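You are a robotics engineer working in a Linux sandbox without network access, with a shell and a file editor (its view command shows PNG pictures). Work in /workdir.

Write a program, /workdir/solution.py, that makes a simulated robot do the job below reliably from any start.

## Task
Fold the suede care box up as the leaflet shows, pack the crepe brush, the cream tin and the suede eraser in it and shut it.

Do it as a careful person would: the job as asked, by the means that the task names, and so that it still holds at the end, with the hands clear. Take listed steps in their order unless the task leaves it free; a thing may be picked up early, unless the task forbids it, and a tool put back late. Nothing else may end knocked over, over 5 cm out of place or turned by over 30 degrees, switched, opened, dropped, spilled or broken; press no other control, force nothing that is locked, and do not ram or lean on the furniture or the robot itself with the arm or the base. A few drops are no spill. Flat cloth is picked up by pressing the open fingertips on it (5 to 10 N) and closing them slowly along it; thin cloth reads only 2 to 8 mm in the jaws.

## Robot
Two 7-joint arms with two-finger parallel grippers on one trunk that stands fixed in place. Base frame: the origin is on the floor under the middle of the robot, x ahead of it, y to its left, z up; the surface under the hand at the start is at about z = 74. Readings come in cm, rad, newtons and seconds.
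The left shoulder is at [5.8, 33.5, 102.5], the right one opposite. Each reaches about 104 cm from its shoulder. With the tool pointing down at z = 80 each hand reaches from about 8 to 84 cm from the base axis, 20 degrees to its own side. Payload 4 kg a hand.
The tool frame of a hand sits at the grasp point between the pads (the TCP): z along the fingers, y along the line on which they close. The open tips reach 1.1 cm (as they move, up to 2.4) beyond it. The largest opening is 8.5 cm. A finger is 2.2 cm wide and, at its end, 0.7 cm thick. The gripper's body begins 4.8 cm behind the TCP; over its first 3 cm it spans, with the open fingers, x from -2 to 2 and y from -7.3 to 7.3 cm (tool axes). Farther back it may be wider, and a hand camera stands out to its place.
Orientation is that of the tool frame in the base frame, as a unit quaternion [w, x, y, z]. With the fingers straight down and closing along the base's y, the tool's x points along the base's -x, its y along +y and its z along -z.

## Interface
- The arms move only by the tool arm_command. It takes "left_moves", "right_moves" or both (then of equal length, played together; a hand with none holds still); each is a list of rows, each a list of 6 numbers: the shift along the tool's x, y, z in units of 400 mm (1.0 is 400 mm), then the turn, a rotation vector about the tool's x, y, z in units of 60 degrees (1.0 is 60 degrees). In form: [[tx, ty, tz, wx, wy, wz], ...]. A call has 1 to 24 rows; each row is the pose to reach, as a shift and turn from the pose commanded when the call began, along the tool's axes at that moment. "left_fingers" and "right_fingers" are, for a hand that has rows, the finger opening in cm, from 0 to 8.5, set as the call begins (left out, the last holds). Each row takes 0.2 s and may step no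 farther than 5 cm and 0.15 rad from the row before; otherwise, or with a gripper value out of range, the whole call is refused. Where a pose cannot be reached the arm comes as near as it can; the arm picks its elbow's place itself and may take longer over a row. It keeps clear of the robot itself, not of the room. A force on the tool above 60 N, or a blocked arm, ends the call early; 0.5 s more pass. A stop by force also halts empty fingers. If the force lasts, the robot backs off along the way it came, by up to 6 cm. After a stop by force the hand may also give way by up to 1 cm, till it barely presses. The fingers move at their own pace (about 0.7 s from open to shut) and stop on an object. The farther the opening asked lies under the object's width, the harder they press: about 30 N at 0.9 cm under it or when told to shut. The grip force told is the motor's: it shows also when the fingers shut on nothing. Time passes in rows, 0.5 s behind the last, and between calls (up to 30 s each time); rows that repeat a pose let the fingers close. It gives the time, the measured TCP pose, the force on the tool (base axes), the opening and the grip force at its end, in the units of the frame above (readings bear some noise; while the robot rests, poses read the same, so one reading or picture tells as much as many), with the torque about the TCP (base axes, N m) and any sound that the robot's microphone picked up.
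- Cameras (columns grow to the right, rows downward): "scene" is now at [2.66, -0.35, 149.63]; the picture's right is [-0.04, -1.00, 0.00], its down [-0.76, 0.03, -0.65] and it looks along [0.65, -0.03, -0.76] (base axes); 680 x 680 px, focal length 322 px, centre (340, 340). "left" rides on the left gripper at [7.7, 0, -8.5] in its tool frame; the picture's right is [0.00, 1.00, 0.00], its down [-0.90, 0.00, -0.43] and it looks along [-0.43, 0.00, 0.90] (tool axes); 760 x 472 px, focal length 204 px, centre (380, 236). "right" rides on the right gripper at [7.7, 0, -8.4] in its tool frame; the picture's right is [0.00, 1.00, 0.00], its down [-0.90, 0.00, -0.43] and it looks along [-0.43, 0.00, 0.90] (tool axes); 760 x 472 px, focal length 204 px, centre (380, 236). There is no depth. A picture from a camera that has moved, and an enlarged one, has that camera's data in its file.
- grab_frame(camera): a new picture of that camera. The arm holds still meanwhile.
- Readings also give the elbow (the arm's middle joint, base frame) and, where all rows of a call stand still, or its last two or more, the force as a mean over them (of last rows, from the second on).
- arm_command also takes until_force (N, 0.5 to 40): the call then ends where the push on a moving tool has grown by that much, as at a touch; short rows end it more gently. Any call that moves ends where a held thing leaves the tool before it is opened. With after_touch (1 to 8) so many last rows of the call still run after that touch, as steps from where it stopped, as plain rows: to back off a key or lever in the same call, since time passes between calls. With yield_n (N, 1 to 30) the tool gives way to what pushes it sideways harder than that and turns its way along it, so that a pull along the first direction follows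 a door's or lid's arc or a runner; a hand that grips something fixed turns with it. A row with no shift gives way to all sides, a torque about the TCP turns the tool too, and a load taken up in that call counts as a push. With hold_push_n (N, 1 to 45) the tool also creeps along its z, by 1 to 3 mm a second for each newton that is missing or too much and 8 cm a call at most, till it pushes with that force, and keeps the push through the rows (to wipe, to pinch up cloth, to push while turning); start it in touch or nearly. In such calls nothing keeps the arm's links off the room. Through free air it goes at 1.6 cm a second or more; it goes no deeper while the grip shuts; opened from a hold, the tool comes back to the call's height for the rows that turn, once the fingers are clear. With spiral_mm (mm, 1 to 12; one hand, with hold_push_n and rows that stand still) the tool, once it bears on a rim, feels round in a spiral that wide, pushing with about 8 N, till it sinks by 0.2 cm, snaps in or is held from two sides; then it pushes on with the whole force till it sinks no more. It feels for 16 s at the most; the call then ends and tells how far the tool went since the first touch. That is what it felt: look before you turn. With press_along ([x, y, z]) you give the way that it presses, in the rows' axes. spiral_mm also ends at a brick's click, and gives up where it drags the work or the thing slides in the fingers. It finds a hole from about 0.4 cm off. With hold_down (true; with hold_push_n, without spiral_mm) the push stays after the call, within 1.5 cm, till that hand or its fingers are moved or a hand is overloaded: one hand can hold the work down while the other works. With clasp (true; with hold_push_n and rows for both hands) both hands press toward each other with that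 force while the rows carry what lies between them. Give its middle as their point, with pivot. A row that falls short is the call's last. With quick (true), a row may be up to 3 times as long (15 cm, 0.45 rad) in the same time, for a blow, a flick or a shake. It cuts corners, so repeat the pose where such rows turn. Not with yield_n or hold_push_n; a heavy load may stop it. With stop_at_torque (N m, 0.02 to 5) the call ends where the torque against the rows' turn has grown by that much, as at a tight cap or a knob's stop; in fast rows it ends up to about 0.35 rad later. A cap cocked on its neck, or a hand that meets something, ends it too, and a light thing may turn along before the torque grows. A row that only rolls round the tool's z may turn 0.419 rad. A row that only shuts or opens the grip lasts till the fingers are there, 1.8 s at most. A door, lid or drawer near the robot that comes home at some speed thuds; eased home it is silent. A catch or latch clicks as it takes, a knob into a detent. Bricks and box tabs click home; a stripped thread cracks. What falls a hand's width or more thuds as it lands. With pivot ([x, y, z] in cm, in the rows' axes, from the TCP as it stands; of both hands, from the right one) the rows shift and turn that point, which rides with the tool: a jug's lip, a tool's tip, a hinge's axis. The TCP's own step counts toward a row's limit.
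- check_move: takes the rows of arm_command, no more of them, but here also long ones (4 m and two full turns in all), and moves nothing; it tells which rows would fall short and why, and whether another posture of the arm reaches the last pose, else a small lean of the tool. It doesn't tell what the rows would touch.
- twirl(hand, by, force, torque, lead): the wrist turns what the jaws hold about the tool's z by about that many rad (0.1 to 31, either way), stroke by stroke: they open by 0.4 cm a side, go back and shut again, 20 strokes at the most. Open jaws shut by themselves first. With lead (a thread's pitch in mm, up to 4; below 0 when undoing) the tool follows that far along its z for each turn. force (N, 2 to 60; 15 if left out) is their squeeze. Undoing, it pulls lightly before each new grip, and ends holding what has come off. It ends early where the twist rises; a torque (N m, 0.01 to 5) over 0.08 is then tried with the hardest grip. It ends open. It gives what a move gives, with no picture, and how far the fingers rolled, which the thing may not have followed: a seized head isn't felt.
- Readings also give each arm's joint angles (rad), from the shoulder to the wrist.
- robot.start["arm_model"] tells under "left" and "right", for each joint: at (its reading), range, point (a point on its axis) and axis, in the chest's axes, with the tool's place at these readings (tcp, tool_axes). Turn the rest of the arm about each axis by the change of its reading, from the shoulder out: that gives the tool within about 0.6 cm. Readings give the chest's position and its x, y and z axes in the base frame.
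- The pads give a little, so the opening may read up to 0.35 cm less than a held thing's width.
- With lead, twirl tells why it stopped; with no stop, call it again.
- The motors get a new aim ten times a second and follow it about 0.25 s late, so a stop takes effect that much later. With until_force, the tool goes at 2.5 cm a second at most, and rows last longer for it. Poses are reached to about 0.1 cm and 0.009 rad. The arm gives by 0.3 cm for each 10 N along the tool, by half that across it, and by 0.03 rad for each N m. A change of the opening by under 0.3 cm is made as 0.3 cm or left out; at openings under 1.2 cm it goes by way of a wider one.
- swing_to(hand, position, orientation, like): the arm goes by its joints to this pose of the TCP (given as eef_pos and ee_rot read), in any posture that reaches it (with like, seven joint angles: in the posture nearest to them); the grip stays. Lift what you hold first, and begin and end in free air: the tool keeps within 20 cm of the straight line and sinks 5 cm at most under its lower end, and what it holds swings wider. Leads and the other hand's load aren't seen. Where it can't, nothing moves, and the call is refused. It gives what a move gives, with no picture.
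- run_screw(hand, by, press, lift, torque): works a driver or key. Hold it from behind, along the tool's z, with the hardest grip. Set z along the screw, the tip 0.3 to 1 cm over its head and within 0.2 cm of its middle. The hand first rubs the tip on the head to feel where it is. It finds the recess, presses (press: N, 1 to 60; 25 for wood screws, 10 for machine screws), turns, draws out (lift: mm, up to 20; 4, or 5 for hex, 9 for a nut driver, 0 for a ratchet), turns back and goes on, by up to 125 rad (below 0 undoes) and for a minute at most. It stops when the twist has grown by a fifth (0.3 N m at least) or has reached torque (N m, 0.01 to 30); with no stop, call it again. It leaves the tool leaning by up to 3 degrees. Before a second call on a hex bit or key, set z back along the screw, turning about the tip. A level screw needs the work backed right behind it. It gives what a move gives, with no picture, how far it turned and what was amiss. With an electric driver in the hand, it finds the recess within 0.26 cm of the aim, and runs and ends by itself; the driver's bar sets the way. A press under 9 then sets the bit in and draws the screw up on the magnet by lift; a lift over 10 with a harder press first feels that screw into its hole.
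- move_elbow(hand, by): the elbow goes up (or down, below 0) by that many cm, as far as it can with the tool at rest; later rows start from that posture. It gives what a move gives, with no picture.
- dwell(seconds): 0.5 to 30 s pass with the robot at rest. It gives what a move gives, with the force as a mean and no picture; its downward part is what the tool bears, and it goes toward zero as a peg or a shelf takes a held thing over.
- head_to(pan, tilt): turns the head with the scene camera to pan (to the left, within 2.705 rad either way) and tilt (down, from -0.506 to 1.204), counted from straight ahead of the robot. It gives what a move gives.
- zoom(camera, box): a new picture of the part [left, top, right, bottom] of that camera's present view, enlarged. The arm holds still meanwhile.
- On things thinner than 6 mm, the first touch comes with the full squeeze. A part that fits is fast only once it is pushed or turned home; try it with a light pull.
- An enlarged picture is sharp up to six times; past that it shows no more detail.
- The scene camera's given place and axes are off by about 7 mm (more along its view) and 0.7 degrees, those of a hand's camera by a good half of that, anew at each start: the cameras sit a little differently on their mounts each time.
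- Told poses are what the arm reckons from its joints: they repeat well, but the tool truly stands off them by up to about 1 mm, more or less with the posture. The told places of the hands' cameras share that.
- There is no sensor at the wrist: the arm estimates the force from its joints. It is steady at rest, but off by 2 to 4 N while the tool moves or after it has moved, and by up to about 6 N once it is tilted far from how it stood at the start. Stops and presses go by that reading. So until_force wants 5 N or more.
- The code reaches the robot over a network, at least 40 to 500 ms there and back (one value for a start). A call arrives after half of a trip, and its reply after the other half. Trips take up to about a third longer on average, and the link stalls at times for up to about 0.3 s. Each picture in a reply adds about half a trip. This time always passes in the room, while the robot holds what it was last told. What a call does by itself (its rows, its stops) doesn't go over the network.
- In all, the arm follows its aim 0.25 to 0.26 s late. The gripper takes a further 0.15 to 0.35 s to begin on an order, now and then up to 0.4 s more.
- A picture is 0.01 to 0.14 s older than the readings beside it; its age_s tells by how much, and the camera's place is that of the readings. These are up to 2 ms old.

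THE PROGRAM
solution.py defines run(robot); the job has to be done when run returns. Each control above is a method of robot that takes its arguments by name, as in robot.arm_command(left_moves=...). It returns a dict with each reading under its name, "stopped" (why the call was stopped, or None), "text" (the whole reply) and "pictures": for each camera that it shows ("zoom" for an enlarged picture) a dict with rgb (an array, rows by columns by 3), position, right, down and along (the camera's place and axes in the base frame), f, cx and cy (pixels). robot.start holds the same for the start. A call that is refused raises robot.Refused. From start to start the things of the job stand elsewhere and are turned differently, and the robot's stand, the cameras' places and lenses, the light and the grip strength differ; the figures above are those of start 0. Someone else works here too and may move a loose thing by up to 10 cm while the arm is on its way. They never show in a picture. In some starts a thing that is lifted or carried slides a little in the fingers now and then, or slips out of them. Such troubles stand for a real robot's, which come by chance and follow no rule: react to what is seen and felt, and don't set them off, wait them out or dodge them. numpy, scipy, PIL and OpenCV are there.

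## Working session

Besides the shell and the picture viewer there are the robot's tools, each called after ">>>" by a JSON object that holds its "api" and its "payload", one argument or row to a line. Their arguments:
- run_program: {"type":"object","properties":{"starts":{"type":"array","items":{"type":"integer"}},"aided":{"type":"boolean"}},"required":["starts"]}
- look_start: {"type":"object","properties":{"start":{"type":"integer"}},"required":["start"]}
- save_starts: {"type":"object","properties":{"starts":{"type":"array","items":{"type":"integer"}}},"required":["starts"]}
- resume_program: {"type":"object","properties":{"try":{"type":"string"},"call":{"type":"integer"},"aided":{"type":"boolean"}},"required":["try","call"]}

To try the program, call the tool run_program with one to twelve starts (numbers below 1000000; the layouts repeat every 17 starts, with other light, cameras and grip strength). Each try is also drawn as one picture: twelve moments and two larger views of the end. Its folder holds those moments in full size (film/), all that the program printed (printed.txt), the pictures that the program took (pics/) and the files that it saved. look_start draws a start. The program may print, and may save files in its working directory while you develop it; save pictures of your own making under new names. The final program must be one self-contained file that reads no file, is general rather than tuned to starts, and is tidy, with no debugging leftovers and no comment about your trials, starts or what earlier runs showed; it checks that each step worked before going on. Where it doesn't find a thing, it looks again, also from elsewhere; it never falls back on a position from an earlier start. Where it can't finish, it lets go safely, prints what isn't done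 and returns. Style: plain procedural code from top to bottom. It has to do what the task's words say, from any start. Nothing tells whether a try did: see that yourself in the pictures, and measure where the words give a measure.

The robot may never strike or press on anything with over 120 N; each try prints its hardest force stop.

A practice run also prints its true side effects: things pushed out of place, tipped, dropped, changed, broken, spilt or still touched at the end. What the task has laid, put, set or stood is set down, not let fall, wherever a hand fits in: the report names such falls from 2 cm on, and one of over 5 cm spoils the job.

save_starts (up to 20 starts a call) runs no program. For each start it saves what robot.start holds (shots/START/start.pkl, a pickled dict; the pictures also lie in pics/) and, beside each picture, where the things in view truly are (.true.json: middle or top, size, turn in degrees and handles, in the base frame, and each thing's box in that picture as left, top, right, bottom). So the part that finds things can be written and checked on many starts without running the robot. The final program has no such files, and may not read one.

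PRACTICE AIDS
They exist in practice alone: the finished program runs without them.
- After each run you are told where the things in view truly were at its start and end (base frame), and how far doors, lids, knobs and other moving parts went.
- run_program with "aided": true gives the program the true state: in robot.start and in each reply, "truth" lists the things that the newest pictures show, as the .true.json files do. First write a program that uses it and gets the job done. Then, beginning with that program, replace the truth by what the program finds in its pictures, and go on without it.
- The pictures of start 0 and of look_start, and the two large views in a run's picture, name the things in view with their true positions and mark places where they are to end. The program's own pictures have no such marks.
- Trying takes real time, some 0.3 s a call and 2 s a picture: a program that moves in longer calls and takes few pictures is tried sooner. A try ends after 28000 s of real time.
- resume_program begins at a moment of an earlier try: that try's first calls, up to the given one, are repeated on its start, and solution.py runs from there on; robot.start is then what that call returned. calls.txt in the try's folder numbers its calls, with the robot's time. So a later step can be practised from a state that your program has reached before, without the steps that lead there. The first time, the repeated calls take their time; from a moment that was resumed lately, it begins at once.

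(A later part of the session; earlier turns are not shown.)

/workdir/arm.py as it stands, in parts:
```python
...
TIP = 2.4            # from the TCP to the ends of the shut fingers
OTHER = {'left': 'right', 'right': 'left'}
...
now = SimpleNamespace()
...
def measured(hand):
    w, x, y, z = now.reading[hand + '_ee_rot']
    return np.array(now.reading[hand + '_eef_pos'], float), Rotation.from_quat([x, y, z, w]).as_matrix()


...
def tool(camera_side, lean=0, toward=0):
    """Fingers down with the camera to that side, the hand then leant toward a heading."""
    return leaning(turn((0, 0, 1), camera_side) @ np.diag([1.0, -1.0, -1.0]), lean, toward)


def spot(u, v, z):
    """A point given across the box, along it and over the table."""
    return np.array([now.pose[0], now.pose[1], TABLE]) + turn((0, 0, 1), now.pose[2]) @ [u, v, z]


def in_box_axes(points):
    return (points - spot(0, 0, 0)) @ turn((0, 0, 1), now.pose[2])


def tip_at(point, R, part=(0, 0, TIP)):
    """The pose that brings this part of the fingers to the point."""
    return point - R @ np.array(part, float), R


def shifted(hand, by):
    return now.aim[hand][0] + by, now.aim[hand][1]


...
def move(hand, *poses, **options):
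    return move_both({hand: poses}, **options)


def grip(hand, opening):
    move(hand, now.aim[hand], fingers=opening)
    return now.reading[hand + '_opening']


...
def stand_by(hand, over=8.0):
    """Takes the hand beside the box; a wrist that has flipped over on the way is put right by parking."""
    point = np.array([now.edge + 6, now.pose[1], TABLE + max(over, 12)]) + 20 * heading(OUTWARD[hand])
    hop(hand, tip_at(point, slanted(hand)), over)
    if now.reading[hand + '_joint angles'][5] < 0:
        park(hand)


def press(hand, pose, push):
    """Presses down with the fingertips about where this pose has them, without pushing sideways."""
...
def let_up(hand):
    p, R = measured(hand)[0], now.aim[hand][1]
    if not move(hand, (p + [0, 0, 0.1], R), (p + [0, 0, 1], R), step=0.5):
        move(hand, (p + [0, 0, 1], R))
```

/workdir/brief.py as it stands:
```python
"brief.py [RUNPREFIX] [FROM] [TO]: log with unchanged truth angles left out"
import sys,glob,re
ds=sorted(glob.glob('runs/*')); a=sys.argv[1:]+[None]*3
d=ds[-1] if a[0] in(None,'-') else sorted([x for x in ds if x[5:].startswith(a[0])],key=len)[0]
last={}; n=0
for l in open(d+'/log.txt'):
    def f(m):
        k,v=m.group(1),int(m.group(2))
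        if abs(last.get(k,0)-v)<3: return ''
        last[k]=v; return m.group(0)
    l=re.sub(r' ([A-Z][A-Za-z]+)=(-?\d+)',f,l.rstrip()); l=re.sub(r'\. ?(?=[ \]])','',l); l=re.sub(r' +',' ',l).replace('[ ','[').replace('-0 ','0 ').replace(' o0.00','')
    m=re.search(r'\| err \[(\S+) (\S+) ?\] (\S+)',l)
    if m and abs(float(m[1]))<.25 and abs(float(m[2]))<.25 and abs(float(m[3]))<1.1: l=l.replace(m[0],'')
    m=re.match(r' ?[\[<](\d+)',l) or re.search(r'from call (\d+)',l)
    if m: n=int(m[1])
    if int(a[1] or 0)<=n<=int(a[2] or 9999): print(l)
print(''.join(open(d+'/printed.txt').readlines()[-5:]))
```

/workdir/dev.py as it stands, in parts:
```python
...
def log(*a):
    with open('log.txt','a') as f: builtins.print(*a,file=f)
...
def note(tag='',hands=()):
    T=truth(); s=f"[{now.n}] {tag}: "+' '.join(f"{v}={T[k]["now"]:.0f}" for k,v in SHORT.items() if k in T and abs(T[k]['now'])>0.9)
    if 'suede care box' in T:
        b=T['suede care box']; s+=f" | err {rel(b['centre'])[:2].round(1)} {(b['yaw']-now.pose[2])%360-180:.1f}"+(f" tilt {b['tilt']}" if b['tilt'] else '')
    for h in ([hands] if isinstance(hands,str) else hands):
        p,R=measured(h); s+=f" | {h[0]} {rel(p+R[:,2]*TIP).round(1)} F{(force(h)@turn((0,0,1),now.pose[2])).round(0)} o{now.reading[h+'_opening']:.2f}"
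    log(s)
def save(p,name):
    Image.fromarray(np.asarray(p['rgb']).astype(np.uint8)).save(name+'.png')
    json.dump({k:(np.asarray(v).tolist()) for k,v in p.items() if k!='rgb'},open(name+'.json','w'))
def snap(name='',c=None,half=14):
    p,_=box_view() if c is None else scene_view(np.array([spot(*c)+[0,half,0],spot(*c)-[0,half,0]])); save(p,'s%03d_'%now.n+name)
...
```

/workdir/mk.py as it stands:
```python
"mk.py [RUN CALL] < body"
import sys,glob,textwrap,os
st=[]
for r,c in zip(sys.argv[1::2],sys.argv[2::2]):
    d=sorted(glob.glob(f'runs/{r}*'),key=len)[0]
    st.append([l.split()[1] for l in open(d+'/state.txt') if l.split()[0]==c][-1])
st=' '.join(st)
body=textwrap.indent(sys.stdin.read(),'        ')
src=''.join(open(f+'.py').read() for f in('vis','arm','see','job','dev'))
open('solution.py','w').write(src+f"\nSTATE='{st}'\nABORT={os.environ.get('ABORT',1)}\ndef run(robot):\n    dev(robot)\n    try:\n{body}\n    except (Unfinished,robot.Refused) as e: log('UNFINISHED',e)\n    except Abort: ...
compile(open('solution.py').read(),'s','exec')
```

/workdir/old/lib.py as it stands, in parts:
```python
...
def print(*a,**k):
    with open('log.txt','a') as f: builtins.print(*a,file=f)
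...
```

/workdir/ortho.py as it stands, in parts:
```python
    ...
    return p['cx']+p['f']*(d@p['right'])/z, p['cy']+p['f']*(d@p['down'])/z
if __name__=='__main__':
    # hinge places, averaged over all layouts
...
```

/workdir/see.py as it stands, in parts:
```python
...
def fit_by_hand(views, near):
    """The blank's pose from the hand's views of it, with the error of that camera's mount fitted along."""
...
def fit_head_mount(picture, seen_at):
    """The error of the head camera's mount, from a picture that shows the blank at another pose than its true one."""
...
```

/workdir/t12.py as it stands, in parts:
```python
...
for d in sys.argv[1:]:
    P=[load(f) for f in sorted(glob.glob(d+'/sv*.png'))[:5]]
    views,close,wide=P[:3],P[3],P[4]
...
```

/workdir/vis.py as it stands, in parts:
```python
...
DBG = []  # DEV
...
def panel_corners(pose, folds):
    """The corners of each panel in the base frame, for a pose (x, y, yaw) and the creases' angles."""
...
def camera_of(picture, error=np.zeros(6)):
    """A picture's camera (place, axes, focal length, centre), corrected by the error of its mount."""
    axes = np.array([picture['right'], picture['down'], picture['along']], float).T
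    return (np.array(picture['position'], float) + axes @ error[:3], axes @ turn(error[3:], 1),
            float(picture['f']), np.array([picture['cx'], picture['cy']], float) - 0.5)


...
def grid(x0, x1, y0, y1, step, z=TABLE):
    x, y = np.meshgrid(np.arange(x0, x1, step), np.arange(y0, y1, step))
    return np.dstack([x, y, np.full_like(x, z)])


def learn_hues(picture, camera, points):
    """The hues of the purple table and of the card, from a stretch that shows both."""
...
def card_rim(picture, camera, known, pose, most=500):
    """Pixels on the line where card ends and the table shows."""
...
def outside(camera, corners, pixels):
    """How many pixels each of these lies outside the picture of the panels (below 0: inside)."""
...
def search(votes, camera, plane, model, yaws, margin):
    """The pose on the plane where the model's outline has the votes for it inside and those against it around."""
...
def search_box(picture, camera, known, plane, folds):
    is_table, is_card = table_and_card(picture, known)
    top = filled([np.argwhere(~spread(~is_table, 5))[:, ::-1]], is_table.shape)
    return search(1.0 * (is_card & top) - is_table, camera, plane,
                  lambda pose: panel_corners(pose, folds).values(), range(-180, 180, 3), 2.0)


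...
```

```bash
cd /workdir && python3 brief.py 073_start2047 | sed -n '/## 7/,/RETRY RETRY/p' | cut -c1-150; ls runs/073_start2047 | grep look | tr '\n' ' '
```

```text
## 7 fold the front wall up (from call 145)
[149] look 0.89 d[0 0 0] : | err [-0.1 0] -1.3
[156] look 0.97 d[0.3 -0.2 0.8] : SL=84 | err [0.1 0.2] -1.8
[162] look 0.96 d[0 0 0.1] : BER=74 | err [0.1 0.2] -1.8
[168] squared: SL=88 SR=88 | err [0.1 0.2] -1.8
[173] folded: FEL=96 FER=98 FW=91 WT=82 IW=13 | err [0 0.1] -1.8 | l [-2 4.6 5.7] F[0 3 10] | r [3.5 -2.7 0.8] F[2 1 22]
[180] look 0.87 d[-0.4 -0.4 1.4] front=50 top=4 inner=1: FEL=86 FER=86 FW=52 WT=55 IW=2 | err [0.6 0.2] -3.2
## 8 roll the inner wall over and seat its tabs (from call 180)
[185] look 0.83 d[0 0.1 0] : | err [0.6 0.2] -3.2
[191] squared: | err [0.4 0.1] -2.2
[195] roll: | err [0.4 0.1] -2.2 | l [-1 15.5 3.9] F[1 -1 -0] o4.44
[196] roll: FW=74 WT=60 | err [0.4 0.1] -2.2 | l [-1 8.8 4.8] F[0 1 -1] o6.51
[197] roll: FEL=89 FER=89 FW=81 WT=64 | err [0.4 0.1] -2.2 | l [-1 7.2 5.1] F[2 1 -0] o5.84
[198] roll: FW=87 | err [0.4 0.1] -2.2 | l [-1 6 5.1] F[0 3 1] o5.08
[199] roll: FEL=93 FER=94 FW=91 WT=78 IW=5 | err [0.4 0.1] -2.2 | l [-1 5.8 4.7] F[1 4 -1] o4.32
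[200] roll: WT=88 IW=8 | err [0.4 0.1] -2.2 | l [-1 5.7 4.2] F[2 3 5] o4.37
[201] roll: WT=97 IW=13 | err [0.4 0.1] -2.2 | l [-1 5.7 3.4] F[1 6 8] o4.44
[202] roll: FEL=89 FER=89 FW=86 WT=91 IW=24 | err [0.4 0.1] -2.2 | l [-1 5.5 1.2] F[1 -1 3] o5.45
[203] roll: WT=84 IW=37 | err [0.5 0] -2.2 | l [-1 5.7 1.1] F[0 -6 4] o5.36
[204] roll: FW=82 WT=53 IW=77 | err [0.5 0.4] -2.2 | l [-1 6.4 1] F[1 -7 0] o4.92
[205] roll: WT=40 IW=91 | err [0.4 0.7] -2.2 | l [-1 6.8 1] F[1 -12 -2] o4.71
[206] roll: WT=31 IW=100 | err [0.5 1] -2.2 | l [-0.9 7.2 1.1] F[2 -13 -6] o4.55
[207] pinched: | err [0.5 1] -2.2 | l [-0.9 7.2 1.1] F[2 -13 -6] o4.55
[209] pinched: FW=78 WT=18 IW=82 | err [0.5 0.8] -2.2 | l [-1 7.3 1] F[0 3 1] o5.13
[211] pinched: WT=8 IW=78 | err [0.5 0.8] -2.2 | l [-0.9 7.5 1.2] F[0 3 3] o5.29
[213] pinched: WT=11 IW=63 | err [0.4 0.7] -2.2 | l [-0.9 7.6 1.8] F[0 4 7] o5.08
[215] pinched: WT=14 IW=60 | err [0.4 0.7] -2.2 | l [-0.9 7.8 2.3] F[0 5 8] o4.76
[217] pinched: | err [0.5 0.7] -2.2 | l [-0.8 7.9 2.8] F[0 3 6] o4.53
[218] open: FW=64 WT=27 IW=56 | err [0.5 0.7] -2.2
[224] look 0.92 d[0.2 0.6 -0.2] front=50 top=82 inner=98 ls=89 rs=88 lfe=90 rfe=89: FEL=85 FER=85 FW=52 | err [0 0.2] -2.0
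## 8 roll the inner wall over and seat its tabs (from call 224) RETRY
[230] look 0.95 d[0 0 0.1] : | err [0 0.3] -2.1
[236] squared: | err [0 0.2] -1.1
[240] roll: | err [0 0.2] -1.1 | l [-1 15.5 3.9] F[1 1 -2] o4.44
[241] roll: FW=55 WT=37 | err [0 0.2] -1.1 | l [-1 8.8 4.8] F[2 0 -1] o6.55
[242] roll: FW=63 | err [0 0.2] -1.1 | l [-1 7.2 5.1] F[1 0 -1] o5.89
[243] roll: FEL=90 FER=90 FW=89 | err [0 0.2] -1.1 | l [-1 6 5] F[1 1 2] o4.99
[244] roll: | err [0 0.2] -1.1 | l [-1 5.9 4.4] F[1 3 -2] o4.49
[245] roll: WT=43 IW=62 | err [0 0.2] -1.1 | l [-1 5.7 4] F[0 5 2] o4.53
[246] roll: WT=50 IW=69 | err [0 0.2] -1.1 | l [-1 5.7 3] F[1 6 6] o4.53
[247] roll: WT=55 IW=75 | err [0 0.2] -1.1 | l [-0.9 5.7 1.4] F[2 5 7] o4.55
[248] roll: WT=43 IW=100 | err [0 0.2] -1.1 | l [-0.9 6.3 0.7] F[3 2 2] o3.80
[249] roll: WT=56 IW=104 | err [0 0.2] -1.1 | l [-0.9 6.8 0.7] F[2 1 -1] o2.55
 <250> stopped in row 2 (left hand): the held thing left the tool; the commanded pose is now the measured one
[251] roll: WT=64 | err [0 0.2] -1.1 | l [-1 7.2 1.3] F[1 -2 -1] o1.77
[252] roll: IW=110 | err [0 0.2] -1.1 | l [-1.1 7.5 1.4] F[1 -4 -2] o1.40
[253] pinched: WT=68 | err [0 0.2] -1.1 | l [-1.1 7.6 1.4] F[1 -5 -0] o0.97
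[255] pinched: | err [0 0.3] -1.1 | l [-1 7.5 1.6] F[1 -3 -2] o0.97
[256] open: IW=102 | err [0 0.3] -1.1
[262] seat: FW=53 WT=44 IW=77 | err [0.1 0.2] -1.1 | l [-0.1 6.8 5.4] F[1 1 20]
[268] seat: FEL=94 FER=94 IW=80 | err [0.1 0.2] -1.1 | l [-0.1 6.8 5.4] F[2 0 28]
[275] seat: FEL=103 FER=103 FW=56 WT=38 IW=84 | err [0.1 0.2] -1.1 | l [-0.1 6.7 5.4] F[1 2 42]
[281] look 1.00 d[0 0 0.6] front=50 top=40 inner=62: FEL=86 FER=86 FW=52 IW=65 | err [0.1 0.2] -1.8
## 8 roll the inner wall over and seat its tabs (from call 281) RETRY RETRY
s017_look.png s026_look.png s031_look.png s044_look.png s045_look.png s049_look.png s055_look.png s061_look.png s073_look.png s074_look.png s079_look.png s091_look.png s096_look.png s106_look.png s110_look.png s116_look.png s121_look.png s131_look.png s135_look.png s145_look.png s149_look.png s156_look.png s162_look.png s180_look.png s185_look.png s224_look.png s230_look.png s281_look.png s287_look.png s337_look.png s342_look.png s349_look.png s355_look.png s405_look.png 
```

```bash
cd /workdir && python3 - <<'E'
from PIL import Image
d='runs/073_start2047/'
import glob
fs=[d+'sv013_1.png',d+'sv013_3.png',d+'s180_look.png',d+'s185_look.png']
W=Image.new('RGB',(1800,1200))
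W.paste(Image.open(fs[0]).resize((600,372)),(0,0))
for i,f in enumerate(fs[1:3]): W.paste(Image.open(f).resize((600,600)),(600+600*i,0))
W.paste(Image.open(fs[3]).resize((600,600)),(0,600))
W.paste(Image.open(sorted(glob.glob(d+'s2[2-3]*_look.png'))[0]).resize((600,600)),(600,600))
W.paste(Image.open('runs/073_start2078/sv013_4.png').resize((600,600)),(1200,600))
W.save('v/a.png')
E
```

```text
(no output)
```

View /workdir/v/a.png

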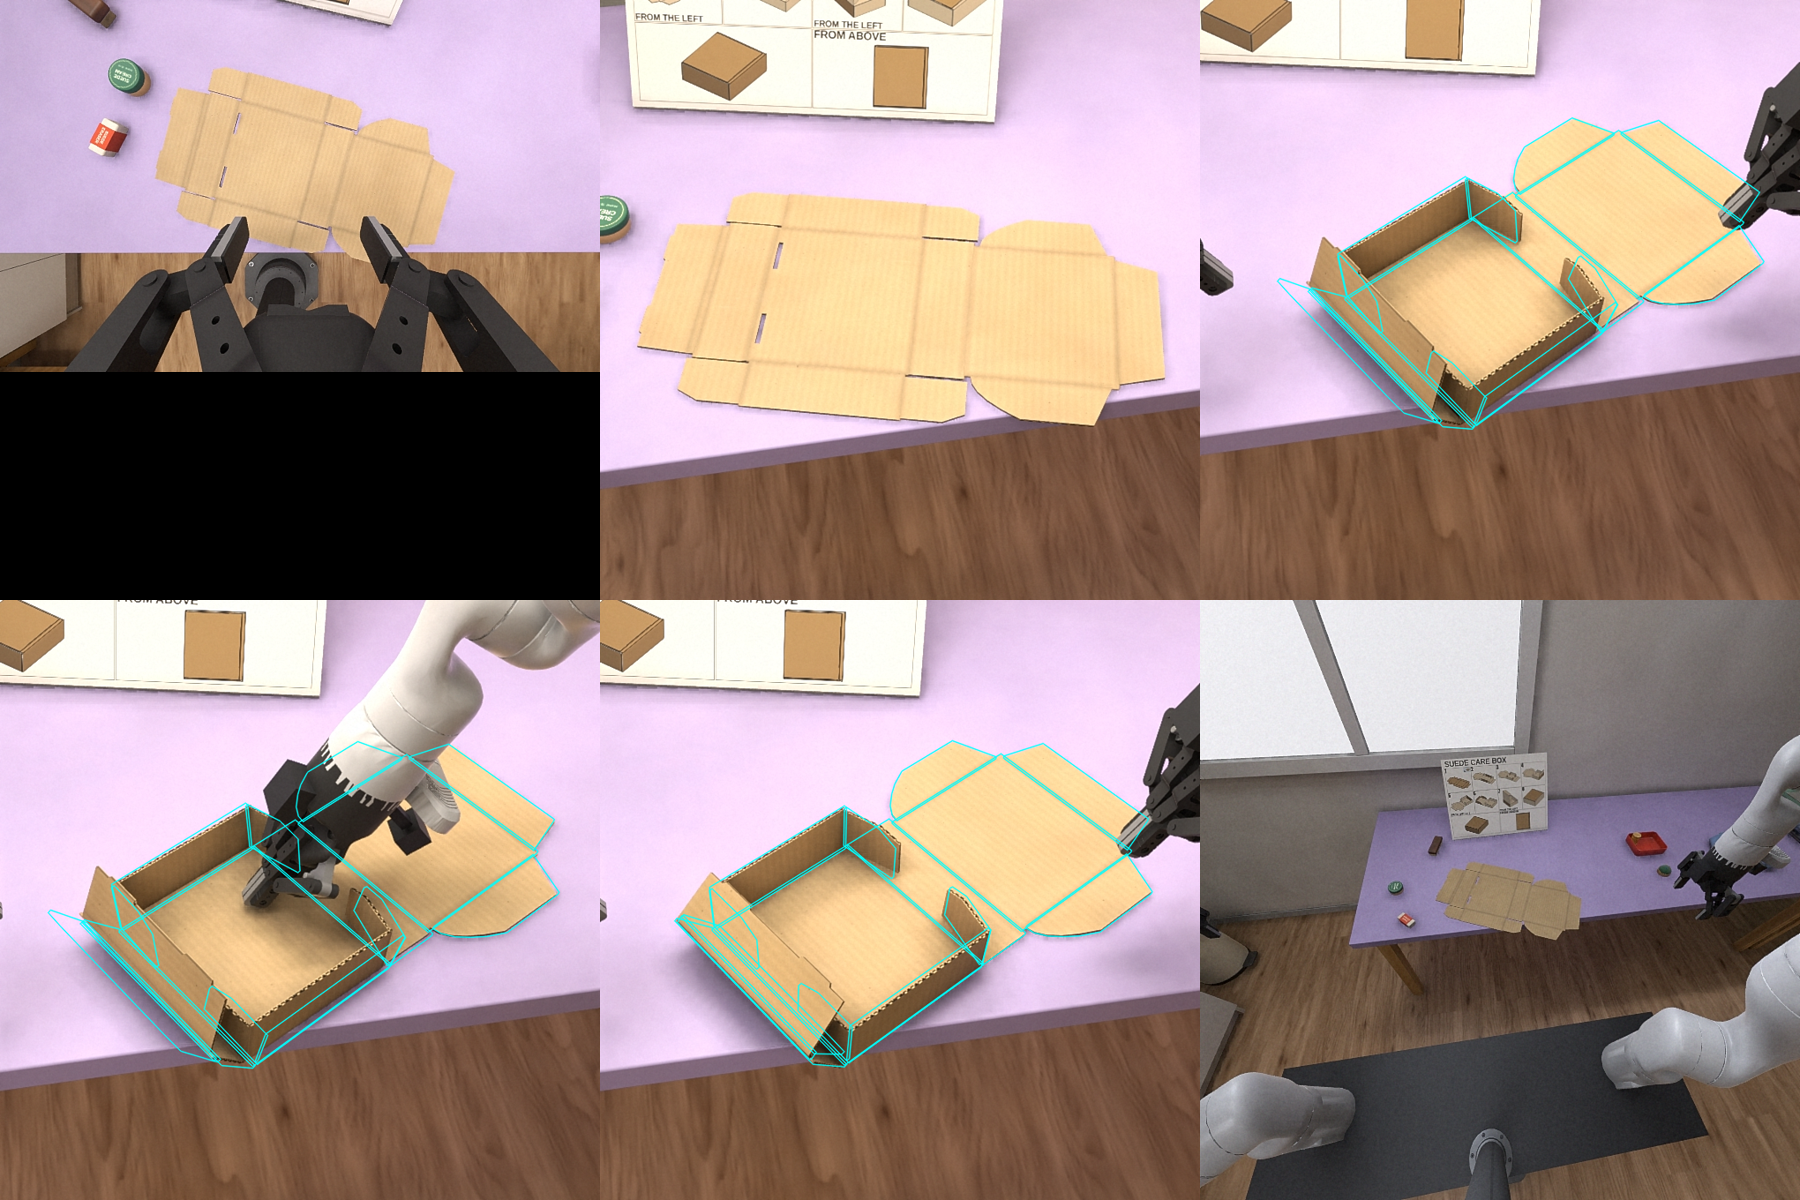

